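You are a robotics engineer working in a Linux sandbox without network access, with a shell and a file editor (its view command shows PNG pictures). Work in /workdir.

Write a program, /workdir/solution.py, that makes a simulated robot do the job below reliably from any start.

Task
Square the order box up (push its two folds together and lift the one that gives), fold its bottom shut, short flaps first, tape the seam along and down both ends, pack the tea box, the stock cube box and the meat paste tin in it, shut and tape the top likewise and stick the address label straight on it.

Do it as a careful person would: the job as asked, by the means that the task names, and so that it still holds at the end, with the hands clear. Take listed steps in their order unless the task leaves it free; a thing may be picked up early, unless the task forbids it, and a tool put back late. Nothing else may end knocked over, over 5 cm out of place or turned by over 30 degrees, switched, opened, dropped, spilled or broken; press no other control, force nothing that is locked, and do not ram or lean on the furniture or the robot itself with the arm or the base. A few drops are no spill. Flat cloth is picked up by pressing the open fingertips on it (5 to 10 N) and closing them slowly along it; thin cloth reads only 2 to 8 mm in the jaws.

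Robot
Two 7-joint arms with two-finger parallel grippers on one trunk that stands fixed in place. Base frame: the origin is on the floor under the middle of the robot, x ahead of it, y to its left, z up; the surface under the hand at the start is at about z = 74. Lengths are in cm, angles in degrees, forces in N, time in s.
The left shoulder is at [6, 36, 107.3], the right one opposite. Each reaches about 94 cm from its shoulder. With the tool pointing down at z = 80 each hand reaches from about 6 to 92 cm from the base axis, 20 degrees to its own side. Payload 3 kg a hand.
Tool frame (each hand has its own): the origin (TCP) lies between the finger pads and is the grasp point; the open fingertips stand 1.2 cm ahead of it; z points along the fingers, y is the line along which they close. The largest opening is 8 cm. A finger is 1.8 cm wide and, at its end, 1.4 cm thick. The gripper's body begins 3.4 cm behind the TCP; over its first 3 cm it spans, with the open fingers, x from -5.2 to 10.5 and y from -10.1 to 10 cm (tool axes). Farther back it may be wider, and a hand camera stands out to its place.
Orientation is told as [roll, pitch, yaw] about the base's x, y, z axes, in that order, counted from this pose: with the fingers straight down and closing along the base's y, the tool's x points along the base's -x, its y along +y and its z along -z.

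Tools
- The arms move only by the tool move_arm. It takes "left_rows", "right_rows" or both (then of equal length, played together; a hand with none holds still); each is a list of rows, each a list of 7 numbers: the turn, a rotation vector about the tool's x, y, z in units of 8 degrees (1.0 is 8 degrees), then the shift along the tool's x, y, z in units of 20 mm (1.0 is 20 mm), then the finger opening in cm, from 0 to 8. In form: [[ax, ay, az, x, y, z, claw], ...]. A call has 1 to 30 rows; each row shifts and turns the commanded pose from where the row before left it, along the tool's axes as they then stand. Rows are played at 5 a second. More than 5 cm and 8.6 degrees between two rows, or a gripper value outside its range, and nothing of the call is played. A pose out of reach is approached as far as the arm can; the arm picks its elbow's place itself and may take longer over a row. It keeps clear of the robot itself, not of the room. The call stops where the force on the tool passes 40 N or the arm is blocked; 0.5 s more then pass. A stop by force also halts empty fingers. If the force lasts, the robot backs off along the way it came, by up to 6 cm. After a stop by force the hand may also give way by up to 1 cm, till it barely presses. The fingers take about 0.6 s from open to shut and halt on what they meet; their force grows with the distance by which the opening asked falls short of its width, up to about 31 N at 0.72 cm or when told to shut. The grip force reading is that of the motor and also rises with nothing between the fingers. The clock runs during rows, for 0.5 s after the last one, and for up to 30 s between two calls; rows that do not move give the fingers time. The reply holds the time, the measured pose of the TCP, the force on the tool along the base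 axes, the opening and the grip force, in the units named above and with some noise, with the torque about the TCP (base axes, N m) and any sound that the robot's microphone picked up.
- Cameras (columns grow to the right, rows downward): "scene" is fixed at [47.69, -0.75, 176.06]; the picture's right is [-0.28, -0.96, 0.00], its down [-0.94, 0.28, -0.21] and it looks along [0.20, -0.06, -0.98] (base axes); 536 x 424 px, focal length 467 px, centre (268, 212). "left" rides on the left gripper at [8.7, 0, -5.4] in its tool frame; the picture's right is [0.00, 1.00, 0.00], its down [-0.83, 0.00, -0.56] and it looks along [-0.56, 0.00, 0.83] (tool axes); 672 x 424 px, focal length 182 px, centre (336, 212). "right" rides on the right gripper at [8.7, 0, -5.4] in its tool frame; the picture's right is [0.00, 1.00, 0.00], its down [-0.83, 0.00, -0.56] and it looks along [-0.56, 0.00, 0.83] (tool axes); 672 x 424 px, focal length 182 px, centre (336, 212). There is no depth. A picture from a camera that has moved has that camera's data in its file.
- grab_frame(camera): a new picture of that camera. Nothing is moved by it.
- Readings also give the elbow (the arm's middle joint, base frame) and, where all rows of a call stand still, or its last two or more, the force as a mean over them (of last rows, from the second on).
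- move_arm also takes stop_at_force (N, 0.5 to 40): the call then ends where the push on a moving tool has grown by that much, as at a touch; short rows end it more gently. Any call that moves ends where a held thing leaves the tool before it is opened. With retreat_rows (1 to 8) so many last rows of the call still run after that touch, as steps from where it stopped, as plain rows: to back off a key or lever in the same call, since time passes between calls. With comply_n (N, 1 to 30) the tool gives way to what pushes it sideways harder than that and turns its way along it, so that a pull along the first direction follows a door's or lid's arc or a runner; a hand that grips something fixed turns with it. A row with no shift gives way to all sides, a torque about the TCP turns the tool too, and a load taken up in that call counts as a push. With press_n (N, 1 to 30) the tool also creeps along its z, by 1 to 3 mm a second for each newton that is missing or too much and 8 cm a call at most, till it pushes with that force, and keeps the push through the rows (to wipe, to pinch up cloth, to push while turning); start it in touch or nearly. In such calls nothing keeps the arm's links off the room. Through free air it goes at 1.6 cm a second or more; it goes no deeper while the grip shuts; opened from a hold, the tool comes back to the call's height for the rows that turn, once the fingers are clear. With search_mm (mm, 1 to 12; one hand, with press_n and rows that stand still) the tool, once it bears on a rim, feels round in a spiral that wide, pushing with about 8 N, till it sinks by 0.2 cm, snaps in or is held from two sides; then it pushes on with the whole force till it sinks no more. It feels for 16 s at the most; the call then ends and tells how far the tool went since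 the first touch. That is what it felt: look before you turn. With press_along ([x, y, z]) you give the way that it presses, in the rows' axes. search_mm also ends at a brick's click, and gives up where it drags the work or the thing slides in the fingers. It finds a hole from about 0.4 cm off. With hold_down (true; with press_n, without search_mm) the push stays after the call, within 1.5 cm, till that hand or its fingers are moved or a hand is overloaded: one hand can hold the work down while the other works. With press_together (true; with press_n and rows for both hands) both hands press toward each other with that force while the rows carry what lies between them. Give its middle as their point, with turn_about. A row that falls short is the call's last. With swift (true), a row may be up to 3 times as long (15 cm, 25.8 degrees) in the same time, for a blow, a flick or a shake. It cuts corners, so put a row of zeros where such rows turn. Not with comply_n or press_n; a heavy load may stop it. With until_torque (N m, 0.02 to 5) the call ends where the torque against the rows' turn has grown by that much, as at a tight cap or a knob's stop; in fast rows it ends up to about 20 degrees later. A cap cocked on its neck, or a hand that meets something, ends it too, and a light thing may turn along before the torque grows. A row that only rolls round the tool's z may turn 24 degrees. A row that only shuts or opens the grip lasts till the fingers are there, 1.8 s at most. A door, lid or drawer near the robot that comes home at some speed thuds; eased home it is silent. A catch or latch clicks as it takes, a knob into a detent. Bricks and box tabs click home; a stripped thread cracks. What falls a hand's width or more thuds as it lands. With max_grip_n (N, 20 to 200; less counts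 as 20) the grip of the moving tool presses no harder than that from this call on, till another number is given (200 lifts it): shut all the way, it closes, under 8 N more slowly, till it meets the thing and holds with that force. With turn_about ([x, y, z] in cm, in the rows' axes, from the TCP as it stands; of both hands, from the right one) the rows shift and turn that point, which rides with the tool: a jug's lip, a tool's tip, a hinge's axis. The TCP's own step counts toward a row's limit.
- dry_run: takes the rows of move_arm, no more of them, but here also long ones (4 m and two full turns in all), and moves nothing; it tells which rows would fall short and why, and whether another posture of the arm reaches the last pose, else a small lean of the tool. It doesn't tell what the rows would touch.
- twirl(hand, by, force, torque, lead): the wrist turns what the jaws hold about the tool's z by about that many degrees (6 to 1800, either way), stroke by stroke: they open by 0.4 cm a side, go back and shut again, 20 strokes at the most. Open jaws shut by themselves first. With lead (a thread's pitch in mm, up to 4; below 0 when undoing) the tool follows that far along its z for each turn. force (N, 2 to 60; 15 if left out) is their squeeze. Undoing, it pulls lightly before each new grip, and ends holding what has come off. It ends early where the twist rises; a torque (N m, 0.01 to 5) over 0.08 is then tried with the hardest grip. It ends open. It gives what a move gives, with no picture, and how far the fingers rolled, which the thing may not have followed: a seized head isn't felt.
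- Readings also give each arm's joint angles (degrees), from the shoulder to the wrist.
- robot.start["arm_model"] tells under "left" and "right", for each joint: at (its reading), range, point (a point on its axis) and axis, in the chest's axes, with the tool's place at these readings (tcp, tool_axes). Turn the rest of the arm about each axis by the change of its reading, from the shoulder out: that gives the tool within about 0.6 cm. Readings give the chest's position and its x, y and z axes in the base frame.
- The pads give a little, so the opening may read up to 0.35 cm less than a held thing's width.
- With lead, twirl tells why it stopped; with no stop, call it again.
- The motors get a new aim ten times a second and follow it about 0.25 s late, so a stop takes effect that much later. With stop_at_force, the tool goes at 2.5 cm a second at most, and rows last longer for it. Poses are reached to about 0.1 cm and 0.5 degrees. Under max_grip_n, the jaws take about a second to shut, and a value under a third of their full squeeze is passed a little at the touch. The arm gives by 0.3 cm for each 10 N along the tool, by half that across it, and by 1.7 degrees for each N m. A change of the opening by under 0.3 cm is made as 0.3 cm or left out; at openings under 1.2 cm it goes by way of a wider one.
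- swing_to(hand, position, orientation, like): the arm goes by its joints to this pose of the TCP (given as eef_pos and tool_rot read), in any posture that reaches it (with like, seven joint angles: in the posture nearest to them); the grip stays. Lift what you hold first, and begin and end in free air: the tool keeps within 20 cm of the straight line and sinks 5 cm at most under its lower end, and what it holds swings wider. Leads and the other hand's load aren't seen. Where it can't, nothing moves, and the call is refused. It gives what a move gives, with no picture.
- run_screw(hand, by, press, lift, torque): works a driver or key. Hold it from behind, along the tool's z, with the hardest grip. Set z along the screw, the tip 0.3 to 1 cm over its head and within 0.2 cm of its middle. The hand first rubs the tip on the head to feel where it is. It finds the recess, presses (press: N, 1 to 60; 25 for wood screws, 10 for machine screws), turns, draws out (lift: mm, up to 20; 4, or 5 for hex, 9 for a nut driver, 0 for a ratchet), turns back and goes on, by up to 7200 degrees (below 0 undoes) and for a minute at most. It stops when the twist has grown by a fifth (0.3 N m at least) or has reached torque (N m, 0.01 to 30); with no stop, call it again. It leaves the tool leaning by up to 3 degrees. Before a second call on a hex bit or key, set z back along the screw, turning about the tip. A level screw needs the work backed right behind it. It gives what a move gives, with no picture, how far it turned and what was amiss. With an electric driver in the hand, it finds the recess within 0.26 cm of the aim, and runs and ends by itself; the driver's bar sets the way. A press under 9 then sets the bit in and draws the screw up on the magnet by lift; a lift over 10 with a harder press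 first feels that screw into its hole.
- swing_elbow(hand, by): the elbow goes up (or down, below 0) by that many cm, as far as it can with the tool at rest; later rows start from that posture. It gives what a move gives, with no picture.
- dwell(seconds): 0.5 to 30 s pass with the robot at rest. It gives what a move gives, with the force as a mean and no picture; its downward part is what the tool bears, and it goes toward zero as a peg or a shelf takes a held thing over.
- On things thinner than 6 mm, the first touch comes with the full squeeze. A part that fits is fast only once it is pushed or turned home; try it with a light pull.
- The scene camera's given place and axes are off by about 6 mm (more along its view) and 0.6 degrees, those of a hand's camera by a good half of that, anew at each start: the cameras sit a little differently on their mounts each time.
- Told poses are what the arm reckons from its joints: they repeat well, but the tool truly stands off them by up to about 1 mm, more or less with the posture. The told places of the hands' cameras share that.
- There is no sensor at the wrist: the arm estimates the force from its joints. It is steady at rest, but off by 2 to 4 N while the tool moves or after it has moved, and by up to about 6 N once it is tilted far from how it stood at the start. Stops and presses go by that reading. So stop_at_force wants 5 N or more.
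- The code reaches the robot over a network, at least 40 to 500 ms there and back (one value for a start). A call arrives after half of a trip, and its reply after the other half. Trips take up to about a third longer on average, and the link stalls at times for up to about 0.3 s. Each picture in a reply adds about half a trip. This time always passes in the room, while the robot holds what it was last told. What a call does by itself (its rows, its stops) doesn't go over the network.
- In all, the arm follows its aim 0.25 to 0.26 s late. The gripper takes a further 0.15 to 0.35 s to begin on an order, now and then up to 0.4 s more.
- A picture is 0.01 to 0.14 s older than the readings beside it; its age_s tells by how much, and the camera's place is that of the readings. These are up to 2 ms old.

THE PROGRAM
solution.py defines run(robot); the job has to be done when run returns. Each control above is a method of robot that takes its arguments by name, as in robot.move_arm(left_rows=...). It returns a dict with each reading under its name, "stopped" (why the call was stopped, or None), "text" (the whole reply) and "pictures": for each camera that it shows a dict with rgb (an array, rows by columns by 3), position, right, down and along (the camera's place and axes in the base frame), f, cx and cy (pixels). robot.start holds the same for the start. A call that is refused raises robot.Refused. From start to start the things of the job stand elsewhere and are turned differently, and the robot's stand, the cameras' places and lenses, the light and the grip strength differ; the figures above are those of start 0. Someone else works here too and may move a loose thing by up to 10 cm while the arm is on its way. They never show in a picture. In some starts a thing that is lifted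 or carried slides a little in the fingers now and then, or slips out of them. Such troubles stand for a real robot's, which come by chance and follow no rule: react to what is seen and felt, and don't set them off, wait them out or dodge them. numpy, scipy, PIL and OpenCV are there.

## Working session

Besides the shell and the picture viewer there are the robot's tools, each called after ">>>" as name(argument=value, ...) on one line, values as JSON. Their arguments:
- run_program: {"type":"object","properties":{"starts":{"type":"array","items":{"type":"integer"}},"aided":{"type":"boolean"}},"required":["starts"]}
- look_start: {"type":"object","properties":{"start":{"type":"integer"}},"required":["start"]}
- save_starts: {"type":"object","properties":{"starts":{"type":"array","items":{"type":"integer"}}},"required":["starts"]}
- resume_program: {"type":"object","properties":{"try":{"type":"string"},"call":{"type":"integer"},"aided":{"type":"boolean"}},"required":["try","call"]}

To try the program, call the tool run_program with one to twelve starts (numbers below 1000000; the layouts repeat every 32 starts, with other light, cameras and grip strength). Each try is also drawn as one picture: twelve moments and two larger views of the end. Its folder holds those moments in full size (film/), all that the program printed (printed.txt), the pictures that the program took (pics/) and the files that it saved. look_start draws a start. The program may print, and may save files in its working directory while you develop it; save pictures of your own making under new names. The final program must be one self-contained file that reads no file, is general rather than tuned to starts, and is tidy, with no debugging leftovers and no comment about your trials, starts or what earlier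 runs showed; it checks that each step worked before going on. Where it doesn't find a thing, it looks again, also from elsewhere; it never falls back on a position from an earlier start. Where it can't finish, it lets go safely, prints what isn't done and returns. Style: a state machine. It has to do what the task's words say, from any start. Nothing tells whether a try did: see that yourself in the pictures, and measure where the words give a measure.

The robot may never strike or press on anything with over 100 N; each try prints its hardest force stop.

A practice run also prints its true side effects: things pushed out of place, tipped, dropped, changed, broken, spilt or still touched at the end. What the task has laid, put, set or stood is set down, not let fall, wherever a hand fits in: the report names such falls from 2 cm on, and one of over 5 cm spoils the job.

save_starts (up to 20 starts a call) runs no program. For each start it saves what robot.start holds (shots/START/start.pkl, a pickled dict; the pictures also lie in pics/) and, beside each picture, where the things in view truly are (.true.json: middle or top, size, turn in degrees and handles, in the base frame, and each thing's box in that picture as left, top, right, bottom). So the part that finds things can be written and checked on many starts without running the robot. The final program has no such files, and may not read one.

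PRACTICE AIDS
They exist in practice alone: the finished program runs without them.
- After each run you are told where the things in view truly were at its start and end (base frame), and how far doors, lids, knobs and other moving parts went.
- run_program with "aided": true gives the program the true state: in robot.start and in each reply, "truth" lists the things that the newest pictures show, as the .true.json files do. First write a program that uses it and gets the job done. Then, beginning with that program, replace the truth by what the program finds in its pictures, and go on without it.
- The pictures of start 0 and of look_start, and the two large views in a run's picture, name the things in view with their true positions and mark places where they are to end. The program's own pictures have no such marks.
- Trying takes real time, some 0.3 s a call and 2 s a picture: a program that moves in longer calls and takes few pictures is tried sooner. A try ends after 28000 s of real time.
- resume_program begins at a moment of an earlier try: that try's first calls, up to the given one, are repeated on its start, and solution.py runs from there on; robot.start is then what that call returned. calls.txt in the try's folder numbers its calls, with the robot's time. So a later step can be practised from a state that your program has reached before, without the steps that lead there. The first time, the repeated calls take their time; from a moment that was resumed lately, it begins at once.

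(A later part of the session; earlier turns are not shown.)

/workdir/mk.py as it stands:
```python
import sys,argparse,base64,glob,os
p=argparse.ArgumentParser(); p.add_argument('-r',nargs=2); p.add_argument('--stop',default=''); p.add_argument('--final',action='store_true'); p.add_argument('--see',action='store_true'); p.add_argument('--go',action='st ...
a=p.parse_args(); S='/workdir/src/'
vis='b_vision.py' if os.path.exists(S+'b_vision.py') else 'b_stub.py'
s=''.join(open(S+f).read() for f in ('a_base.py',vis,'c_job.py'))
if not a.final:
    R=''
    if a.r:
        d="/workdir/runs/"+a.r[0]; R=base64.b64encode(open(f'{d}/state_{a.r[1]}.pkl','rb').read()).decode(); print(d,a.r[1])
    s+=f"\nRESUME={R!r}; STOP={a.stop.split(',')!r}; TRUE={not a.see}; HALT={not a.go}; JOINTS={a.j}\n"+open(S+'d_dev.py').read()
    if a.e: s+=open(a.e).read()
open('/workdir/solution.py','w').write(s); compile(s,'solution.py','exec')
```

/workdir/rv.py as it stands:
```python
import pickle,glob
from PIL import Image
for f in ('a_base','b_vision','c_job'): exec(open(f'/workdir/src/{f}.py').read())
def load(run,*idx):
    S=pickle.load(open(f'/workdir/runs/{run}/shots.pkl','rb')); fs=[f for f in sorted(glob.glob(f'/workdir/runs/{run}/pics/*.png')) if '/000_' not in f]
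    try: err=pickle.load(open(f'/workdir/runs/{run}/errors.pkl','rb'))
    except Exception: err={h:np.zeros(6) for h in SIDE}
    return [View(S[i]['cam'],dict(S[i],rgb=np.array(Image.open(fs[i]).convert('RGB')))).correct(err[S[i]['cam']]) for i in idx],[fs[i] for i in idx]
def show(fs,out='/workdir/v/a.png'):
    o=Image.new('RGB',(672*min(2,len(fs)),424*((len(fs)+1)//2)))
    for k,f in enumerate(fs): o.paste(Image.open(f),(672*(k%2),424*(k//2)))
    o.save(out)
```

```bash
cd /workdir; python mk.py --final; cp solution.py v/cand_132.py; wc solution.py; awk 'length>120{print FILENAME": "FNR": "length}' solution.py; python -m pyflakes solution.py 2>&1 | head; grep -n "truth\|open(\|pickle\|debug\|start[0-9]\|TODO\|print(" solution.py; python - <<'E'
import ast,re
src=open('/workdir/solution.py').read()
t=ast.parse(src)
names=set()
for n in ast.walk(t):
    if isinstance(n,(ast.FunctionDef,ast.ClassDef)): names.add(n.name)
for n in t.body:
    if isinstance(n,ast.Assign):
        for tg in n.targets:
            for m in ast.walk(tg):
                if isinstance(m,ast.Name): names.add(m.id)
    if isinstance(n,(ast.Import,ast.ImportFrom)):
        for a in n.names: names.add((a.asname or a.name).split('.')[0])
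print('once:',[n for n in sorted(names) if len(re.findall(r'\b'+n+r'\b',src))<2])
attrs=set(re.findall(r'self\.(\w+)',src))
print('attrs once:',[a for a in attrs if len(re.findall(r'\b'+a+r'\b',src))<2])
# unused locals/args
for f in ast.walk(t):
    if isinstance(f,ast.FunctionDef):
        st={m.id for m in ast.walk(f) if isinstance(m,ast.Name) and isinstance(m.ctx,ast.Store)}|{a.arg for a in f.args.args+f.args.kwonlyargs}
        ld={m.id for m in ast.walk(f) if isinstance(m,ast.Name) and isinstance(m.ctx,ast.Load)}
        un=st-ld-{'_','self'}
        if un: print(f.name,un)
E
diff <(cat v/fallback_116.py) solution.py | grep -c '^[<>]'
```

```text
 1990 11667 99381 solution.py
python3.13: No module named pyflakes
728:def footprint(spot, length, width):
740:    return np.vstack([footprint(spot.moved(*block[3:]), *block[:2]) for block in blocks_of(name, spot)])
866:                print(f'{state}: {trouble}')
870:        print('Not done: ' + ', '.join(missing) if missing else 'The order is packed, taped and labelled.')
981:        return all(self.room(footprint(self.box.toward(goal, share), 2 * HALF_LENGTH, 2 * HALF_WIDTH)) > 1
1041:                    + 0.5 * min(self.room(footprint(tube, TUBE, 32)), 0) - 0.4 * (start is not blank)
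once: []
attrs once: []
299
```

>>> run_program(starts=[248,249,250,251,252,253,254,255,256,257,258,259], aided=false)

```text
start 248: the program ran to its end; ended at 891 s after 482 calls; force stops 0; side effects: none; picture: runs/132_start248/film.png
truly, at the start (base frame, cm): order box middle [60.3, 5.5, 74.2], turned -78.0 degrees; tea box middle [53.5, 31.1, 76.0], turned 177.0 degrees; order box inside top [56.0, 4.6, 82.8], turned -78.0 degrees; stock cube box middle [59.9, -29.7, 75.4], turned -154.0 degrees; meat paste tin middle [50.8, -31.9, 75.9], turned -87.0 degrees; address label middle [67.9, 33.7, 81.5], turned -73.0 degrees; label feeder middle [70.4, 34.5, 77.7], turned -73.0 degrees; order box right bottom flap middle [55.6, -16.4, 74.5], turned to -0.0 degrees (shut 90.0, open 0.0); order box back bottom flap middle [54.5, -13.0, 75.2], turned to 0.0 degrees (shut 90.0, open 0.0); order box left top flap middle [68.5, 10.8, 74.9], turned to 0.0 degrees (shut 90.0, open 0.0); order box left wall middle [59.6, 9.0, 74.9], turned to 2.0 degrees (shut 90.0, open 0.0); order box right wall middle [64.4, -14.6, 74.5], turned to 2.0 degrees (shut 90.0, open 0.0); order box back wall middle [63.7, -11.1, 75.2], turned to 178.0 degrees (shut 90.0, open 0.0); order box front top flap middle [69.5, 7.4, 74.2], turned to 0.0 degrees (shut 90.0, open 0.0); order box left bottom flap middle [50.8, 7.2, 74.9], turned to 0.0 degrees (shut 90.0, open 0.0); order box right top flap middle [73.2, -12.8, 74.5], turned to -0.0 degrees (shut 90.0, open 0.0)
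truly, at the end (base frame, cm): order box middle [59.0, -15.4, 79.2], turned 170.0 degrees; address label middle [62.3, -2.7, 84.5], turned -101.0 degrees; order box front top flap middle [59.8, -11.2, 84.3], turned to 90.2 degrees (shut 90.0, open 0.0); order box back top flap middle [60.6, -2.5, 84.3], turned to 90.3 degrees (shut 90.0, open 0.0); order box right top flap middle [52.4, -5.3, 83.8], turned to 92.2 degrees (shut 90.0, open 0.0); order box back wall middle [61.3, 1.8, 79.2], turned to 92.2 degrees (shut 90.0, open 0.0); order box right wall middle [48.2, -4.7, 79.2], turned to 87.8 degrees (shut 90.0, open 0.0); order box left top flap middle [67.9, -8.3, 83.5], turned to 95.5 degrees (shut 90.0, open 0.0)
truly, parts that move: order box right bottom flap turns from 90 (shut) to 0 (open) degrees: -0 at the start, -0 to 163.5 on the way, 89.7 at the end; order box back bottom flap turns from 90 (shut) to 0 (open) degrees: 0 at the start, 0 to 90.4 on the way, 90 at the end; order box left top flap turns from 90 (shut) to 0 (open) degrees: 0 at the start, 0 to 165 on the way, 95.5 at the end; order box left wall turns from 90 (shut) to 0 (open) degrees: 2 at the start, 2 to 132.8 on the way, 87.8 at the end; order box right wall turns from 90 (shut) to 0 (open) degrees: 2 at the start, 2 to 132.9 on the way, 87.8 at the end; order box back wall turns from 90 (shut) to 0 (open) degrees: 178 at the start, 47.2 to 178 on the way, 92.2 at the end; order box front top flap turns from 90 (shut) to 0 (open) degrees: 0 at the start, -1.2 to 90.4 on the way, 90.2 at the end; order box left bottom flap turns from 90 (shut) to 0 (open) degrees: 0 at the start, 0 to 161.4 on the way, 89.7 at the end
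pack: the meat paste tin slipped from the jaws
pack: the jaws missed the meat paste tin
The order is packed, taped and labelled.

start 249: the program ran to its end; ended at 973 s after 485 calls; force stops 0; side effects: none; picture: runs/132_start249/film.png
truly, at the start (base frame, cm): order box middle [63.5, -5.5, 74.2], turned -90.0 degrees; tea box middle [66.8, 11.3, 76.0], turned 17.0 degrees; order box inside top [59.0, -5.5, 82.8], turned -90.0 degrees; stock cube box middle [72.1, -38.8, 75.4], turned 161.0 degrees; meat paste tin middle [54.5, -42.5, 75.9], turned -90.0 degrees; address label middle [69.5, 23.0, 81.5], turned -90.0 degrees; order box back bottom flap middle [54.1, -22.5, 75.2], turned to 0.0 degrees (shut 90.0, open 0.0); order box back wall middle [63.5, -22.5, 75.2], turned to 178.0 degrees (shut 90.0, open 0.0); label feeder middle [72.1, 23.0, 77.7], turned -90.0 degrees; order box back top flap middle [72.9, -22.5, 75.2], turned to 0.0 degrees (shut 90.0, open 0.0); red tape gun middle [66.9, -55.1, 76.9], turned 10.0 degrees; order box left bottom flap middle [54.5, -2.0, 74.9], turned to 0.0 degrees (shut 90.0, open 0.0); order box left wall middle [63.5, -2.0, 74.9], turned to 2.0 degrees (shut 90.0, open 0.0); order box front bottom flap middle [54.1, -5.5, 74.2], turned to 0.0 degrees (shut 90.0, open 0.0); order box left top flap middle [72.5, -2.0, 74.9], turned to 0.0 degrees (shut 90.0, open 0.0); order box front top flap middle [72.9, -5.5, 74.2], turned to 0.0 degrees (shut 90.0, open 0.0)
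truly, at the end (base frame, cm): order box middle [61.3, -16.3, 79.2], turned 165.0 degrees; address label middle [65.3, -3.6, 84.5], turned -106.0 degrees; order box front top flap middle [62.4, -12.1, 84.3], turned to 90.2 degrees (shut 90.0, open 0.0); order box right top flap middle [55.7, -5.6, 83.7], turned to 93.0 degrees (shut 90.0, open 0.0); order box back top flap middle [64.1, -3.6, 84.3], turned to 90.3 degrees (shut 90.0, open 0.0); order box right wall middle [51.5, -4.6, 79.2], turned to 87.7 degrees (shut 90.0, open 0.0); order box back wall middle [65.2, 0.6, 79.2], turned to 92.3 degrees (shut 90.0, open 0.0); label feeder middle [72.1, 23.0, 77.7], turned -90.0 degrees
truly, parts that move: order box back bottom flap turns from 90 (shut) to 0 (open) degrees: 0 at the start, 0 to 90.4 on the way, 90 at the end; order box back wall turns from 90 (shut) to 0 (open) degrees: 178 at the start, 47.9 to 178 on the way, 92.3 at the end; order box back top flap turns from 90 (shut) to 0 (open) degrees: 0 at the start, -0.4 to 90.4 on the way, 90.3 at the end; order box left bottom flap turns from 90 (shut) to 0 (open) degrees: 0 at the start, 0 to 160.4 on the way, 89.7 at the end; order box left wall turns from 90 (shut) to 0 (open) degrees: 2 at the start, 2 to 132.1 on the way, 87.7 at the end; order box front bottom flap turns from 90 (shut) to 0 (open) degrees: 0 at the start, -0.1 to 90.4 on the way, 90 at the end; order box left top flap turns from 90 (shut) to 0 (open) degrees: 0 at the start, 0 to 163.9 on the way, 95.7 at the end; order box front top flap turns from 90 (shut) to 0 (open) degrees: 0 at the start, -1 to 90.4 on the way, 90.2 at the end
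The order is packed, taped and labelled.

start 250: the program ran to its end; ended at 886 s after 467 calls; force stops 0; side effects: none; picture: runs/132_start250/film.png
truly, at the start (base frame, cm): tea box middle [56.4, 26.5, 76.0], turned -145.0 degrees; order box inside top [59.0, 4.5, 82.8], turned -90.0 degrees; stock cube box middle [66.0, -31.5, 75.4], turned -4.0 degrees; meat paste tin middle [56.0, -29.0, 75.9], turned -40.0 degrees; address label middle [69.5, 33.0, 81.5], turned -90.0 degrees; label feeder middle [72.1, 33.0, 77.7], turned -90.0 degrees; order box left bottom flap middle [54.5, 8.0, 74.9], turned to 0.0 degrees (shut 90.0, open 0.0); order box left wall middle [63.5, 8.0, 74.9], turned to 2.0 degrees (shut 90.0, open 0.0); order box front bottom flap middle [54.1, 4.5, 74.2], turned to 0.0 degrees (shut 90.0, open 0.0); order box left top flap middle [72.5, 8.0, 74.9], turned to 0.0 degrees (shut 90.0, open 0.0); order box back bottom flap middle [54.1, -12.5, 75.2], turned to 0.0 degrees (shut 90.0, open 0.0); order box front top flap middle [72.9, 4.5, 74.2], turned to 0.0 degrees (shut 90.0, open 0.0); order box back wall middle [63.5, -12.5, 75.2], turned to 178.0 degrees (shut 90.0, open 0.0); red tape gun middle [66.9, -45.1, 76.9], turned 10.0 degrees; order box back top flap middle [72.9, -12.5, 75.2], turned to 0.0 degrees (shut 90.0, open 0.0)
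truly, at the end (base frame, cm): order box middle [60.9, -16.2, 79.2], turned 166.0 degrees; address label middle [64.4, -3.7, 84.5], turned -105.0 degrees; order box right top flap middle [55.2, -5.6, 83.7], turned to 92.4 degrees (shut 90.0, open 0.0); order box front top flap middle [62.0, -12.0, 84.3], turned to 90.2 degrees (shut 90.0, open 0.0); order box back top flap middle [63.5, -3.4, 84.3], turned to 90.3 degrees (shut 90.0, open 0.0); order box right wall middle [51.0, -4.7, 79.2], turned to 87.8 degrees (shut 90.0, open 0.0); order box back wall middle [64.6, 0.8, 79.2], turned to 92.2 degrees (shut 90.0, open 0.0); red tape gun middle [67.3, -45.4, 76.9], turned 10.0 degrees
truly, parts that move: order box left bottom flap turns from 90 (shut) to 0 (open) degrees: 0 at the start, 0 to 154.5 on the way, 89.7 at the end; order box left wall turns from 90 (shut) to 0 (open) degrees: 2 at the start, 2 to 132.3 on the way, 87.8 at the end; order box front bottom flap turns from 90 (shut) to 0 (open) degrees: 0 at the start, -0.1 to 90.4 on the way, 90 at the end; order box left top flap turns from 90 (shut) to 0 (open) degrees: 0 at the start, 0 to 160.7 on the way, 93.1 at the end; order box back bottom flap turns from 90 (shut) to 0 (open) degrees: 0 at the start, 0 to 90.4 on the way, 90 at the end; order box front top flap turns from 90 (shut) to 0 (open) degrees: 0 at the start, -1 to 90.3 on the way, 90.2 at the end; order box back wall turns from 90 (shut) to 0 (open) degrees: 178 at the start, 47.7 to 178 on the way, 92.2 at the end; order box back top flap turns from 90 (shut) to 0 (open) degrees: 0 at the start, -0.1 to 90.3 on the way, 90.3 at the end
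The order is packed, taped and labelled.

start 251: the program ran to its end; ended at 1527 s after 849 calls; force stops 0; side effects: none; picture: runs/132_start251/film.png
truly, at the start (base frame, cm): order box middle [63.4, -2.1, 74.2], turned -72.0 degrees; tea box middle [70.0, 24.3, 76.0], turned -80.0 degrees; order box inside top [59.2, -3.5, 82.8], turned -72.0 degrees; stock cube box middle [81.2, -36.1, 75.4], turned -80.0 degrees; meat paste tin middle [64.6, -36.1, 75.9], turned -168.0 degrees; address label middle [83.2, 17.9, 81.5], turned -56.0 degrees; order box back bottom flap middle [59.7, -21.2, 75.2], turned to 0.0 degrees (shut 90.0, open 0.0); order box back wall middle [68.6, -18.3, 75.2], turned to 178.0 degrees (shut 90.0, open 0.0); order box left wall middle [62.3, 1.2, 74.9], turned to 2.0 degrees (shut 90.0, open 0.0); order box left top flap middle [70.9, 4.0, 74.9], turned to 0.0 degrees (shut 90.0, open 0.0); order box left bottom flap middle [53.8, -1.5, 74.9], turned to 0.0 degrees (shut 90.0, open 0.0); order box back top flap middle [77.5, -15.4, 75.2], turned to 0.0 degrees (shut 90.0, open 0.0); order box front top flap middle [72.3, 0.8, 74.2], turned to 0.0 degrees (shut 90.0, open 0.0); order box front bottom flap middle [54.5, -5.0, 74.2], turned to 0.0 degrees (shut 90.0, open 0.0); label feeder middle [85.4, 19.4, 77.7], turned -56.0 degrees; red tape gun middle [77.0, -56.1, 76.9], turned 14.0 degrees
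truly, at the end (base frame, cm): order box middle [60.1, -17.0, 79.2], turned 168.0 degrees; tea box middle [63.2, -11.6, 76.6], turned -102.0 degrees; address label middle [83.2, 17.9, 81.5], turned -56.0 degrees; red tape gun middle [67.8, -52.0, 78.6], turned -25.0 degrees; order box back top flap middle [62.8, -2.8, 87.4], turned to 43.8 degrees (shut 90.0, open 0.0); order box right top flap middle [54.1, -6.7, 84.1], turned to 88.1 degrees (shut 90.0, open 0.0); order box front top flap middle [60.8, -14.0, 87.4], turned to 44.5 degrees (shut 90.0, open 0.0); order box right wall middle [49.8, -5.9, 79.2], turned to 88.7 degrees (shut 90.0, open 0.0); order box back wall middle [63.4, 0.1, 79.2], turned to 91.3 degrees (shut 90.0, open 0.0); order box left top flap middle [69.5, -10.2, 83.3], turned to 98.6 degrees (shut 90.0, open 0.0)
truly, parts that move: order box back bottom flap turns from 90 (shut) to 0 (open) degrees: 0 at the start, 0 to 90.4 on the way, 90 at the end; order box back wall turns from 90 (shut) to 0 (open) degrees: 178 at the start, 47.5 to 178 on the way, 91.3 at the end; order box left wall turns from 90 (shut) to 0 (open) degrees: 2 at the start, 2 to 132.5 on the way, 88.7 at the end; order box left top flap turns from 90 (shut) to 0 (open) degrees: 0 at the start, 0 to 172 on the way, 98.6 at the end; order box left bottom flap turns from 90 (shut) to 0 (open) degrees: 0 at the start, 0 to 157.6 on the way, 89.8 at the end; order box back top flap turns from 90 (shut) to 0 (open) degrees: 0 at the start, -0.1 to 88.7 on the way, 43.8 at the end; order box front top flap turns from 90 (shut) to 0 (open) degrees: 0 at the start, -1.1 to 89.7 on the way, 44.5 at the end; order box front bottom flap turns from 90 (shut) to 0 (open) degrees: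 0 at the start, 0 to 90.3 on the way, 90 at the end
tape: stopped in row 9 (right hand): the held thing left the tool; the commanded pose is now the measured one
tape: the tape gun is not where it was
tape: the tape gun is not where it was
tape: the tape gun is not where it was
tape: the tape gun is not where it was
tape: the tape gun is not where it was
tape: the tape gun is not where it was
tape: the tape gun is not where it was
tape: the tape gun is not where it was
tape: the tape gun is not where it was
tape: the tape gun is not where it was
tape: the tape gun is not where it was
Not done: tape the top, stick the label on, put the tape gun back

start 252: the program ran to its end; ended at 857 s after 462 calls; force stops 0; side effects: none; picture: runs/132_start252/film.png
truly, at the start (base frame, cm): order box middle [69.2, -4.0, 74.2], turned -101.0 degrees; tea box middle [61.0, 26.0, 76.0], turned -29.0 degrees; order box inside top [64.8, -3.2, 82.8], turned -101.0 degrees; stock cube box middle [71.9, -38.2, 75.4], turned -148.0 degrees; meat paste tin middle [56.9, -40.2, 75.9], turned 148.0 degrees; address label middle [78.8, 20.4, 81.5], turned -64.0 degrees; order box back bottom flap middle [56.7, -18.9, 75.2], turned to 0.0 degrees (shut 90.0, open 0.0); order box back wall middle [65.9, -20.7, 75.2], turned to 178.0 degrees (shut 90.0, open 0.0); label feeder middle [81.2, 21.6, 77.7], turned -64.0 degrees; order box back top flap middle [75.1, -22.5, 75.2], turned to 0.0 degrees (shut 90.0, open 0.0); order box left bottom flap middle [61.0, 1.2, 74.9], turned to 0.0 degrees (shut 90.0, open 0.0); order box left wall middle [69.8, -0.6, 74.9], turned to 2.0 degrees (shut 90.0, open 0.0); order box front bottom flap middle [59.9, -2.2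, 74.2], turned to 0.0 degrees (shut 90.0, open 0.0); order box left top flap middle [78.7, -2.3, 74.9], turned to 0.0 degrees (shut 90.0, open 0.0); order box front top flap middle [78.4, -5.8, 74.2], turned to 0.0 degrees (shut 90.0, open 0.0); red tape gun middle [72.5, -57.4, 76.9], turned 9.0 degrees
truly, at the end (base frame, cm): order box middle [60.4, -16.6, 79.2], turned 169.0 degrees; address label middle [63.6, -3.9, 84.5], turned -101.0 degrees; order box front top flap middle [61.2, -12.4, 84.3], turned to 90.1 degrees (shut 90.0, open 0.0); order box right top flap middle [54.1, -6.3, 83.9], turned to 90.6 degrees (shut 90.0, open 0.0); order box back top flap middle [62.3, -3.7, 84.3], turned to 90.3 degrees (shut 90.0, open 0.0); order box back wall middle [63.1, 0.6, 79.2], turned to 92.2 degrees (shut 90.0, open 0.0); order box right wall middle [49.8, -5.6, 79.2], turned to 87.8 degrees (shut 90.0, open 0.0)
truly, parts that move: order box back bottom flap turns from 90 (shut) to 0 (open) degrees: 0 at the start, -1.1 to 90.5 on the way, 90 at the end; order box back wall turns from 90 (shut) to 0 (open) degrees: 178 at the start, 48.3 to 178 on the way, 92.2 at the end; order box back top flap turns from 90 (shut) to 0 (open) degrees: 0 at the start, 0 to 90.3 on the way, 90.3 at the end; order box left bottom flap turns from 90 (shut) to 0 (open) degrees: 0 at the start, 0 to 152 on the way, 89.7 at the end; order box left wall turns from 90 (shut) to 0 (open) degrees: 2 at the start, 2 to 131.7 on the way, 87.8 at the end; order box front bottom flap turns from 90 (shut) to 0 (open) degrees: 0 at the start, -0.8 to 90.4 on the way, 90 at the end; order box left top flap turns from 90 (shut) to 0 (open) degrees: 0 at the start, 0 to 160.7 on the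 way, 93.2 at the end; order box front top flap turns from 90 (shut) to 0 (open) degrees: 0 at the start, -0.4 to 90.3 on the way, 90.1 at the end
The order is packed, taped and labelled.

start 253: the program ran to its end; ended at 858 s after 473 calls; force stops 0; side effects: none; picture: runs/132_start253/film.png
truly, at the start (base frame, cm): order box middle [71.6, -2.2, 74.2], turned -90.0 degrees; tea box middle [58.2, 22.6, 76.0], turned 95.0 degrees; order box inside top [67.2, -2.1, 82.8], turned -90.0 degrees; stock cube box middle [73.7, -35.8, 75.4], turned -1.0 degrees; meat paste tin middle [65.4, -34.1, 75.9], turned 1.0 degrees; address label middle [68.3, 19.9, 81.5], turned -73.0 degrees; label feeder middle [70.8, 20.6, 77.7], turned -73.0 degrees; order box back bottom flap middle [62.1, -19.1, 75.2], turned to 0.0 degrees (shut 90.0, open 0.0); order box back wall middle [71.5, -19.1, 75.2], turned to 178.0 degrees (shut 90.0, open 0.0); order box left bottom flap middle [62.6, 1.4, 74.9], turned to 0.0 degrees (shut 90.0, open 0.0); order box left wall middle [71.6, 1.4, 74.9], turned to 2.0 degrees (shut 90.0, open 0.0); order box front bottom flap middle [62.2, -2.1, 74.2], turned to 0.0 degrees (shut 90.0, open 0.0); order box back top flap middle [80.9, -19.2, 75.2], turned to 0.0 degrees (shut 90.0, open 0.0); order box left top flap middle [80.6, 1.3, 74.9], turned to 0.0 degrees (shut 90.0, open 0.0); order box front top flap middle [81.0, -2.2, 74.2], turned to 0.0 degrees (shut 90.0, open 0.0)
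truly, at the end (base frame, cm): order box middle [60.4, -18.2, 79.2], turned 167.0 degrees; address label middle [63.5, -5.5, 84.5], turned -105.0 degrees; order box right top flap middle [54.5, -7.7, 83.9], turned to 90.7 degrees (shut 90.0, open 0.0); order box front top flap middle [61.4, -14.0, 84.3], turned to 90.2 degrees (shut 90.0, open 0.0); order box back top flap middle [62.8, -5.4, 84.3], turned to 90.3 degrees (shut 90.0, open 0.0); order box right wall middle [50.3, -6.9, 79.2], turned to 87.8 degrees (shut 90.0, open 0.0); order box back wall middle [63.8, -1.2, 79.2], turned to 92.2 degrees (shut 90.0, open 0.0); order box left top flap middle [69.7, -11.6, 83.7], turned to 92.9 degrees (shut 90.0, open 0.0); label feeder middle [70.9, 20.6, 77.7], turned -73.0 degrees
truly, parts that move: order box back bottom flap turns from 90 (shut) to 0 (open) degrees: 0 at the start, 0 to 90.4 on the way, 90 at the end; order box back wall turns from 90 (shut) to 0 (open) degrees: 178 at the start, 47.3 to 178 on the way, 92.2 at the end; order box left bottom flap turns from 90 (shut) to 0 (open) degrees: 0 at the start, 0 to 156.6 on the way, 89.7 at the end; order box left wall turns from 90 (shut) to 0 (open) degrees: 2 at the start, 2 to 132.7 on the way, 87.8 at the end; order box front bottom flap turns from 90 (shut) to 0 (open) degrees: 0 at the start, 0 to 90.3 on the way, 90 at the end; order box back top flap turns from 90 (shut) to 0 (open) degrees: 0 at the start, 0 to 90.3 on the way, 90.3 at the end; order box left top flap turns from 90 (shut) to 0 (open) degrees: 0 at the start, 0 to 161.4 on the way, 92.9 at the end; order box front top flap turns from 90 (shut) to 0 (open) degrees: 0 at the start, -1.2 to 90.3 on the way, 90.2 at the end
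The order is packed, taped and labelled.

start 254: the program ran to its end; ended at 937 s after 516 calls; force stops 0; side effects: none; picture: runs/132_start254/film.png
truly, at the start (base frame, cm): tea box middle [55.6, 32.8, 76.0], turned 21.0 degrees; order box inside top [58.2, 0.3, 82.8], turned -104.0 degrees; stock cube box middle [71.8, -34.0, 75.4], turned 7.0 degrees; meat paste tin middle [51.4, -35.9, 75.9], turned -71.0 degrees; address label middle [78.8, 20.0, 81.5], turned -76.0 degrees; order box back wall middle [58.4, -17.2, 75.2], turned to 178.0 degrees (shut 90.0, open 0.0); order box right bottom flap middle [48.8, -18.5, 74.5], turned to -0.0 degrees (shut 90.0, open 0.0); order box back top flap middle [67.5, -19.5, 75.2], turned to 0.0 degrees (shut 90.0, open 0.0); order box back bottom flap middle [49.3, -15.0, 75.2], turned to 0.0 degrees (shut 90.0, open 0.0); red tape gun middle [62.4, -50.6, 76.9], turned 11.0 degrees; order box left bottom flap middle [54.6, 4.8, 74.9], turned to 0.0 degrees (shut 90.0, open 0.0); order box left wall middle [63.3, 2.7, 74.9], turned to 2.0 degrees (shut 90.0, open 0.0); label feeder middle [81.3, 20.6, 77.7], turned -76.0 degrees; order box front bottom flap middle [53.4, 1.5, 74.2], turned to 0.0 degrees (shut 90.0, open 0.0); order box left top flap middle [72.1, 0.5, 74.9], turned to 0.0 degrees (shut 90.0, open 0.0); order box front top flap middle [71.6, -3.0, 74.2], turned to 0.0 degrees (shut 90.0, open 0.0)
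truly, at the end (base frame, cm): order box middle [58.5, -16.1, 79.2], turned 171.0 degrees; address label middle [61.0, -3.0, 84.6], turned -99.0 degrees; order box back top flap middle [60.1, -3.1, 84.3], turned to 90.2 degrees (shut 90.0, open 0.0); order box front top flap middle [59.1, -11.8, 84.3], turned to 90.1 degrees (shut 90.0, open 0.0); order box right top flap middle [51.9, -6.2, 83.9], turned to 90.0 degrees (shut 90.0, open 0.0); order box back wall middle [60.8, 1.1, 79.2], turned to 91.1 degrees (shut 90.0, open 0.0); order box right wall middle [47.6, -5.6, 79.2], turned to 88.9 degrees (shut 90.0, open 0.0); order box left top flap middle [67.4, -8.7, 83.4], turned to 97.1 degrees (shut 90.0, open 0.0); red tape gun middle [62.6, -50.5, 76.9], turned 11.0 degrees
truly, parts that move: order box back wall turns from 90 (shut) to 0 (open) degrees: 178 at the start, 48.8 to 178 on the way, 91.1 at the end; order box right bottom flap turns from 90 (shut) to 0 (open) degrees: -0 at the start, -0 to 164.9 on the way, 89.9 at the end; order box back top flap turns from 90 (shut) to 0 (open) degrees: 0 at the start, -0.8 to 90.3 on the way, 90.2 at the end; order box back bottom flap turns from 90 (shut) to 0 (open) degrees: 0 at the start, -0.3 to 90.3 on the way, 90 at the end; order box left bottom flap turns from 90 (shut) to 0 (open) degrees: 0 at the start, 0 to 155.7 on the way, 89.7 at the end; order box left wall turns from 90 (shut) to 0 (open) degrees: 2 at the start, 2 to 131.2 on the way, 88.9 at the end; order box front bottom flap turns from 90 (shut) to 0 (open) degrees: 0 at the start, -0.2 to 90.3 on the way, 90 at the end; order box left top flap turns from 90 (shut) to 0 (open) degrees: 0 at the start, 0 to 169.8 on the way, 97.1 at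 the end
pack: the jaws missed the stock cube box
The order is packed, taped and labelled.

start 255: the program ran to its end; ended at 822 s after 454 calls; force stops 0; side effects: none; picture: runs/132_start255/film.png
truly, at the start (base frame, cm): order box middle [63.2, 10.9, 74.2], turned -84.0 degrees; tea box middle [51.9, 36.7, 76.0], turned 32.0 degrees; order box inside top [58.7, 10.4, 82.8], turned -84.0 degrees; stock cube box middle [56.5, -31.5, 75.4], turned 10.0 degrees; meat paste tin middle [76.1, -28.7, 75.9], turned 79.0 degrees; address label middle [69.5, 33.0, 81.5], turned -90.0 degrees; label feeder middle [72.1, 33.0, 77.7], turned -90.0 degrees; order box back wall middle [64.8, -6.0, 75.2], turned to 178.0 degrees (shut 90.0, open 0.0); order box right bottom flap middle [56.2, -10.4, 74.5], turned to -0.0 degrees (shut 90.0, open 0.0); order box back top flap middle [74.1, -5.1, 75.2], turned to 0.0 degrees (shut 90.0, open 0.0); order box back bottom flap middle [55.5, -6.9, 75.2], turned to 0.0 degrees (shut 90.0, open 0.0); order box left wall middle [62.8, 14.4, 74.9], turned to 2.0 degrees (shut 90.0, open 0.0); order box left bottom flap middle [53.9, 13.5, 74.9], turned to 0.0 degrees (shut 90.0, open 0.0); order box left top flap middle [71.8, 15.2, 74.9], turned to 0.0 degrees (shut 90.0, open 0.0); red tape gun middle [66.9, -45.1, 76.9], turned 10.0 degrees; order box front bottom flap middle [53.8, 10.0, 74.2], turned to 0.0 degrees (shut 90.0, open 0.0)
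truly, at the end (base frame, cm): order box middle [60.4, -16.8, 79.2], turned 166.0 degrees; address label middle [64.5, -4.2, 84.5], turned -106.0 degrees; order box right top flap middle [54.7, -6.2, 83.8], turned to 91.3 degrees (shut 90.0, open 0.0); order box front top flap middle [61.5, -12.6, 84.3], turned to 90.2 degrees (shut 90.0, open 0.0); order box back top flap middle [63.0, -4.0, 84.3], turned to 90.3 degrees (shut 90.0, open 0.0); order box right wall middle [50.5, -5.3, 79.2], turned to 87.7 degrees (shut 90.0, open 0.0); order box back wall middle [64.1, 0.2, 79.2], turned to 92.3 degrees (shut 90.0, open 0.0); red tape gun middle [67.7, -45.1, 76.9], turned 9.0 degrees
truly, parts that move: order box back wall turns from 90 (shut) to 0 (open) degrees: 178 at the start, 47.7 to 178 on the way, 92.3 at the end; order box right bottom flap turns from 90 (shut) to 0 (open) degrees: -0 at the start, -0 to 164.9 on the way, 89.7 at the end; order box back top flap turns from 90 (shut) to 0 (open) degrees: 0 at the start, -0.1 to 90.3 on the way, 90.3 at the end; order box back bottom flap turns from 90 (shut) to 0 (open) degrees: 0 at the start, 0 to 90.4 on the way, 90 at the end; order box left wall turns from 90 (shut) to 0 (open) degrees: 2 at the start, 2 to 132.3 on the way, 87.7 at the end; order box left bottom flap turns from 90 (shut) to 0 (open) degrees: 0 at the start, 0 to 156.3 on the way, 89.7 at the end; order box left top flap turns from 90 (shut) to 0 (open) degrees: 0 at the start, -0.1 to 164.7 on the way, 95 at the end; order box front bottom flap turns from 90 (shut) to 0 (open) degrees: 0 at the start, -0.4 to 90.4 on the way, 90 at the end
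The order is packed, taped and labelled.

start 256: the program ran to its end; ended at 808 s after 481 calls; force stops 0; side effects: none; picture: runs/132_start256/film.png
truly, at the start (base frame, cm): order box middle [66.7, -2.1, 74.2], turned -97.0 degrees; tea box middle [49.4, 14.7, 76.0], turned -91.0 degrees; order box inside top [62.3, -1.6, 82.8], turned -97.0 degrees; stock cube box middle [72.5, -39.1, 75.4], turned 44.0 degrees; meat paste tin middle [61.5, -39.3, 75.9], turned 168.0 degrees; address label middle [55.6, 28.2, 81.5], turned -74.0 degrees; label feeder middle [58.1, 28.9, 77.7], turned -74.0 degrees; order box left wall middle [67.1, 1.3, 74.9], turned to 2.0 degrees (shut 90.0, open 0.0); order box left bottom flap middle [58.2, 2.5, 74.9], turned to 0.0 degrees (shut 90.0, open 0.0); order box left top flap middle [76.0, 0.2, 74.9], turned to 0.0 degrees (shut 90.0, open 0.0); order box front bottom flap middle [57.4, -0.9, 74.2], turned to 0.0 degrees (shut 90.0, open 0.0); order box front top flap middle [76.0, -3.4, 74.2], turned to 0.0 degrees (shut 90.0, open 0.0); chalk box middle [54.5, -96.0, 75.2], turned 10.0 degrees; tea case middle [101.5, 27.0, 80.5], turned -86.0 degrees
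truly, at the end (base frame, cm): order box middle [60.5, -17.0, 79.2], turned 167.0 degrees; address label middle [63.8, -4.3, 84.5], turned -104.0 degrees; order box front top flap middle [61.5, -12.8, 84.3], turned to 90.1 degrees (shut 90.0, open 0.0); order box right top flap middle [54.5, -6.6, 83.9], turned to 90.3 degrees (shut 90.0, open 0.0); order box back top flap middle [62.8, -4.2, 84.3], turned to 90.2 degrees (shut 90.0, open 0.0); order box right wall middle [50.3, -5.8, 79.2], turned to 87.8 degrees (shut 90.0, open 0.0); order box back wall middle [63.8, 0.0, 79.2], turned to 92.2 degrees (shut 90.0, open 0.0); label feeder middle [58.1, 28.9, 77.7], turned -74.0 degrees; order box left top flap middle [69.8, -10.4, 83.9], turned to 90.0 degrees (shut 90.0, open 0.0)
truly, parts that move: order box left wall turns from 90 (shut) to 0 (open) degrees: 2 at the start, 2 to 133 on the way, 87.8 at the end; order box left bottom flap turns from 90 (shut) to 0 (open) degrees: 0 at the start, 0 to 156.1 on the way, 89.7 at the end; order box left top flap turns from 90 (shut) to 0 (open) degrees: 0 at the start, 0 to 157.1 on the way, 90 at the end; order box front bottom flap turns from 90 (shut) to 0 (open) degrees: 0 at the start, 0 to 90.3 on the way, 90 at the end; order box front top flap turns from 90 (shut) to 0 (open) degrees: 0 at the start, -1 to 90.3 on the way, 90.1 at the end; order box right bottom flap turns from 90 (shut) to 0 (open) degrees: -0 at the start, -0 to 164 on the way, 90 at the end; order box back bottom flap turns from 90 (shut) to 0 (open) degrees: 0 at the start, 0 to 90.4 on the way, 90 at the end; order box right wall turns from 90 (shut) to 0 (open) degrees: 2 at the start, 2 to 133 on the way, 87.8 at the end
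pack: the hand met something on its way to the stock cube box
pack: the meat paste tin slipped from the jaws
The order is packed, taped and labelled.

start 257: the program ran to its end; ended at 892 s after 494 calls; force stops 0; side effects: none; picture: runs/132_start257/film.png
truly, at the start (base frame, cm): tea box middle [72.0, 21.3, 76.0], turned -172.0 degrees; order box inside top [68.9, 3.9, 82.8], turned -93.0 degrees; stock cube box middle [82.9, -30.7, 75.4], turned -84.0 degrees; meat paste tin middle [61.4, -29.2, 75.9], turned -83.0 degrees; address label middle [67.2, 33.9, 81.5], turned -52.0 degrees; order box back bottom flap middle [63.0, -12.7, 75.2], turned to 0.0 degrees (shut 90.0, open 0.0); order box right bottom flap middle [63.2, -16.3, 74.5], turned to -0.0 degrees (shut 90.0, open 0.0); label feeder middle [69.2, 35.5, 77.7], turned -52.0 degrees; order box right wall middle [72.2, -16.8, 74.5], turned to 2.0 degrees (shut 90.0, open 0.0); order box back wall middle [72.4, -13.3, 75.2], turned to 178.0 degrees (shut 90.0, open 0.0); order box left bottom flap middle [64.6, 7.7, 74.9], turned to 0.0 degrees (shut 90.0, open 0.0); order box front bottom flap middle [64.0, 4.2, 74.2], turned to 0.0 degrees (shut 90.0, open 0.0); order box left wall middle [73.6, 7.2, 74.9], turned to 2.0 degrees (shut 90.0, open 0.0)
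truly, at the end (base frame, cm): order box middle [59.1, -16.7, 79.2], turned 168.0 degrees; address label middle [62.3, -4.3, 84.5], turned -102.0 degrees; order box front top flap middle [59.9, -12.4, 84.3], turned to 90.1 degrees (shut 90.0, open 0.0); order box right top flap middle [53.0, -6.5, 83.9], turned to 90.0 degrees (shut 90.0, open 0.0); order box back top flap middle [61.4, -3.8, 84.3], turned to 90.2 degrees (shut 90.0, open 0.0); order box back wall middle [62.2, 0.4, 79.2], turned to 91.2 degrees (shut 90.0, open 0.0); order box right wall middle [48.7, -5.7, 79.2], turned to 88.8 degrees (shut 90.0, open 0.0); order box left top flap middle [68.4, -9.8, 83.3], turned to 98.8 degrees (shut 90.0, open 0.0)
truly, parts that move: order box back bottom flap turns from 90 (shut) to 0 (open) degrees: 0 at the start, 0 to 90.5 on the way, 90 at the end; order box right bottom flap turns from 90 (shut) to 0 (open) degrees: -0 at the start, -0 to 159.6 on the way, 89.7 at the end; order box right wall turns from 90 (shut) to 0 (open) degrees: 2 at the start, 2 to 131.9 on the way, 88.8 at the end; order box back wall turns from 90 (shut) to 0 (open) degrees: 178 at the start, 48.1 to 178 on the way, 91.2 at the end; order box left bottom flap turns from 90 (shut) to 0 (open) degrees: 0 at the start, 0 to 163.5 on the way, 89.7 at the end; order box front bottom flap turns from 90 (shut) to 0 (open) degrees: 0 at the start, -0.1 to 90.5 on the way, 90 at the end; order box left wall turns from 90 (shut) to 0 (open) degrees: 2 at the start, 2 to 131.9 on the way, 88.8 at the end; order box right top flap turns from 90 (shut) to 0 (open) degrees: -0 at the start, -0 to 137.4 on the way, 90 at the end
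The order is packed, taped and labelled.

start 258: the program ran to its end; ended at 1009 s after 456 calls; force stops 0; side effects: none; picture: runs/132_start258/film.png
truly, at the start (base frame, cm): order box middle [66.0, 3.9, 74.2], turned -78.0 degrees; tea box middle [62.3, 26.2, 76.0], turned -25.0 degrees; order box inside top [61.6, 3.0, 82.8], turned -78.0 degrees; stock cube box middle [71.2, -34.9, 75.4], turned -179.0 degrees; meat paste tin middle [55.9, -30.9, 75.9], turned -151.0 degrees; address label middle [80.3, 27.4, 81.5], turned -104.0 degrees; order box back bottom flap middle [60.2, -14.7, 75.2], turned to 0.0 degrees (shut 90.0, open 0.0); order box left bottom flap middle [56.5, 5.5, 74.9], turned to 0.0 degrees (shut 90.0, open 0.0); order box left wall middle [65.3, 7.3, 74.9], turned to 2.0 degrees (shut 90.0, open 0.0); order box back wall middle [69.4, -12.8, 75.2], turned to 178.0 degrees (shut 90.0, open 0.0); order box front bottom flap middle [56.8, 2.0, 74.2], turned to 0.0 degrees (shut 90.0, open 0.0); order box left top flap middle [74.1, 9.1, 74.9], turned to 0.0 degrees (shut 90.0, open 0.0); label feeder middle [82.8, 26.7, 77.7], turned -104.0 degrees; order box front top flap middle [75.2, 5.7, 74.2], turned to 0.0 degrees (shut 90.0, open 0.0); order box back top flap middle [78.6, -10.9, 75.2], turned to 0.0 degrees (shut 90.0, open 0.0); red tape gun middle [70.3, -52.6, 76.9], turned 16.0 degrees
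truly, at the end (base frame, cm): order box middle [60.3, -16.4, 79.2], turned 168.0 degrees; address label middle [63.7, -3.8, 84.5], turned -104.0 degrees; order box front top flap middle [61.2, -12.2, 84.3], turned to 90.2 degrees (shut 90.0, open 0.0); order box right top flap middle [54.2, -6.1, 83.8], turned to 92.1 degrees (shut 90.0, open 0.0); order box back top flap middle [62.4, -3.6, 84.3], turned to 90.3 degrees (shut 90.0, open 0.0); order box right wall middle [49.9, -5.3, 79.2], turned to 87.7 degrees (shut 90.0, open 0.0); order box back wall middle [63.4, 0.7, 79.2], turned to 92.3 degrees (shut 90.0, open 0.0); order box left top flap middle [69.5, -9.7, 83.5], turned to 96.0 degrees (shut 90.0, open 0.0)
truly, parts that move: order box back bottom flap turns from 90 (shut) to 0 (open) degrees: 0 at the start, 0 to 90.4 on the way, 90 at the end; order box left bottom flap turns from 90 (shut) to 0 (open) degrees: 0 at the start, 0 to 160.6 on the way, 89.7 at the end; order box left wall turns from 90 (shut) to 0 (open) degrees: 2 at the start, 2 to 132.1 on the way, 87.7 at the end; order box back wall turns from 90 (shut) to 0 (open) degrees: 178 at the start, 47.9 to 178 on the way, 92.3 at the end; order box front bottom flap turns from 90 (shut) to 0 (open) degrees: 0 at the start, 0 to 90.4 on the way, 90 at the end; order box left top flap turns from 90 (shut) to 0 (open) degrees: 0 at the start, 0 to 163.4 on the way, 96 at the end; order box front top flap turns from 90 (shut) to 0 (open) degrees: 0 at the start, -1 to 90.4 on the way, 90.2 at the end; order box back top flap turns from 90 (shut) to 0 (open) degrees: 0 at the start, 0 to 90.3 on the way, 90.3 at the end
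The order is packed, taped and labelled.

start 259: the program ran to its end; ended at 779 s after 456 calls; force stops 0; side effects: none; picture: runs/132_start259/film.png
truly, at the start (base frame, cm): order box middle [58.6, -5.2, 74.2], turned -84.0 degrees; tea box middle [54.5, 20.3, 76.0], turned 1.0 degrees; order box inside top [54.2, -5.7, 82.8], turned -84.0 degrees; stock cube box middle [69.7, -36.7, 75.4], turned 3.0 degrees; meat paste tin middle [54.3, -42.4, 75.9], turned 104.0 degrees; address label middle [81.0, 15.6, 81.5], turned -84.0 degrees; order box back wall middle [60.6, -22.1, 75.2], turned to 178.0 degrees (shut 90.0, open 0.0); order box back bottom flap middle [51.2, -23.1, 75.2], turned to 0.0 degrees (shut 90.0, open 0.0); order box left top flap middle [67.2, -0.7, 74.9], turned to 0.0 degrees (shut 90.0, open 0.0); label feeder middle [83.6, 15.9, 77.7], turned -84.0 degrees; order box back top flap middle [69.9, -21.0, 75.2], turned to 0.0 degrees (shut 90.0, open 0.0); order box left wall middle [58.2, -1.7, 74.9], turned to 2.0 degrees (shut 90.0, open 0.0); order box front top flap middle [68.0, -4.1, 74.2], turned to 0.0 degrees (shut 90.0, open 0.0); red tape gun middle [66.1, -59.2, 76.9], turned -5.0 degrees; order box left bottom flap middle [49.3, -2.7, 74.9], turned to 0.0 degrees (shut 90.0, open 0.0); order box front bottom flap middle [49.3, -6.3, 74.2], turned to 0.0 degrees (shut 90.0, open 0.0)
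truly, at the end (base frame, cm): order box middle [60.5, -18.1, 79.2], turned 167.0 degrees; address label middle [63.6, -5.7, 84.5], turned -103.0 degrees; order box front top flap middle [61.5, -13.9, 84.3], turned to 90.1 degrees (shut 90.0, open 0.0); order box right top flap middle [54.7, -7.7, 83.9], turned to 90.0 degrees (shut 90.0, open 0.0); order box back top flap middle [63.1, -5.3, 84.3], turned to 90.2 degrees (shut 90.0, open 0.0); order box right wall middle [50.4, -6.9, 79.2], turned to 88.7 degrees (shut 90.0, open 0.0); order box back wall middle [64.1, -1.1, 79.2], turned to 91.3 degrees (shut 90.0, open 0.0); order box left top flap middle [70.0, -11.4, 83.3], turned to 98.7 degrees (shut 90.0, open 0.0)
truly, parts that move: order box back wall turns from 90 (shut) to 0 (open) degrees: 178 at the start, 47.3 to 178 on the way, 91.3 at the end; order box back bottom flap turns from 90 (shut) to 0 (open) degrees: 0 at the start, -1.2 to 90.4 on the way, 90 at the end; order box left top flap turns from 90 (shut) to 0 (open) degrees: 0 at the start, 0 to 172 on the way, 98.7 at the end; order box back top flap turns from 90 (shut) to 0 (open) degrees: 0 at the start, 0 to 90.3 on the way, 90.2 at the end; order box left wall turns from 90 (shut) to 0 (open) degrees: 2 at the start, 2 to 132.7 on the way, 88.7 at the end; order box front top flap turns from 90 (shut) to 0 (open) degrees: 0 at the start, -1.1 to 90.3 on the way, 90.1 at the end; order box left bottom flap turns from 90 (shut) to 0 (open) degrees: 0 at the start, 0 to 157 on the way, 89.7 at the end; order box front bottom flap turns from 90 (shut) to 0 (open) degrees: 0 at the start, -1.3 to 90.3 on the way, 90 at the end
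The order is packed, taped and labelled.
```

```bash
cd /workdir; cp solution.py v/fallback_132.py; rm -rf v/src_132; cp -r src v/src_132; ls runs/132_start251/ runs/132_start251/pics | head -30; ls runs/132_start251/pics | wc -l; grep -n "left the tool" runs/132_start251/calls.txt | head; sed -n 1,12p rf.py; cat runs/132_start251/calls.txt | cut -c1-120 | sed -n 335,420p
```

```text
runs/132_start251/:
calls.txt
film
film.png
pics
printed.txt
solution.py

runs/132_start251/pics:
000_left.json
000_left.png
000_right.json
000_right.png
000_scene.json
000_scene.png
002_left.json
002_left.png
003_right.json
003_right.png
005_left.json
005_left.png
006_right.json
006_right.png
009_left.json
009_left.png
010_right.json
010_right.png
012_left.json
012_left.png
013_right.json
792
# views from a final-build run (pics + json)
from rv import *
import json
def raw(run):
    return [f for f in sorted(glob.glob(f'/workdir/runs/{run}/pics/*.png')) if '/000_' not in f]
def view(f):
    d=json.load(open(f[:-4]+'.json')); return View(f[:-4].split('_')[-1],dict(d,rgb=np.array(Image.open(f).convert('RGB'))))
def errors(run):
    p=f'/workdir/runs/{run}/errors.pkl'
    try: return pickle.load(open(p,'rb'))
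    except Exception: pass
    c=Cameras(None); c.calibrate([view(f) for f in raw(run)[:12]]); pickle.dump(c.errors,open(p,'wb')); return c.errors
335 594.5 s move_arm
336 595.2 s move_arm
337 597.4 s move_arm
338 597.5 s grab_frame
339 597.6 s grab_frame
340 599.9 s move_arm
341 600.0 s grab_frame
342 600.1 s grab_frame
343 603.4 s move_arm
344 603.4 s grab_frame
345 603.6 s grab_frame
346 606.1 s move_arm
347 606.2 s grab_frame
348 606.3 s grab_frame
349 612.1 s move_arm
350 612.2 s grab_frame
351 612.3 s grab_frame
352 618.8 s move_arm
353 618.9 s grab_frame
354 619.0 s grab_frame
355 626.1 s move_arm
356 626.1 s grab_frame
357 626.3 s grab_frame
358 628.9 s move_arm
359 628.9 s grab_frame
360 629.0 s grab_frame
361 632.0 s move_arm
362 632.1 s grab_frame
363 632.2 s grab_frame
364 635.2 s move_arm
365 635.3 s grab_frame
366 635.5 s grab_frame
367 637.4 s move_arm
368 637.5 s grab_frame
369 637.7 s grab_frame
370 640.0 s move_arm
371 640.1 s grab_frame
372 640.2 s grab_frame
373 666.7 s move_arm
374 666.8 s grab_frame
375 666.9 s grab_frame
376 671.5 s move_arm
377 671.6 s grab_frame
378 673.3 s move_arm
379 673.3 s grab_frame
380 675.4 s move_arm
381 676.3 s move_arm
382 677.6 s move_arm
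383 680.4 s move_arm
384 680.4 s grab_frame
385 680.6 s grab_frame
386 683.8 s move_arm
387 683.9 s grab_frame
388 684.0 s grab_frame
389 687.5 s move_arm
390 687.6 s grab_frame
391 687.7 s grab_frame
392 690.5 s move_arm
393 690.5 s grab_frame
394 690.7 s grab_frame
395 697.6 s move_arm
396 697.7 s grab_frame
397 697.9 s grab_frame
398 705.4 s move_arm
399 705.5 s grab_frame
400 705.6 s grab_frame
401 712.2 s move_arm
402 712.2 s grab_frame
403 712.4 s grab_frame
404 715.2 s move_arm
405 715.2 s grab_frame
406 715.4 s grab_frame
407 717.6 s move_arm
408 717.7 s grab_frame
409 717.8 s grab_frame
410 720.8 s move_arm
411 720.9 s grab_frame
412 721.0 s grab_frame
413 723.0 s move_arm
414 723.1 s grab_frame
415 723.2 s grab_frame
416 726.3 s move_arm
417 726.4 s grab_frame
418 726.5 s grab_frame
419 751.8 s move_arm
420 756.2 s swing_to
```

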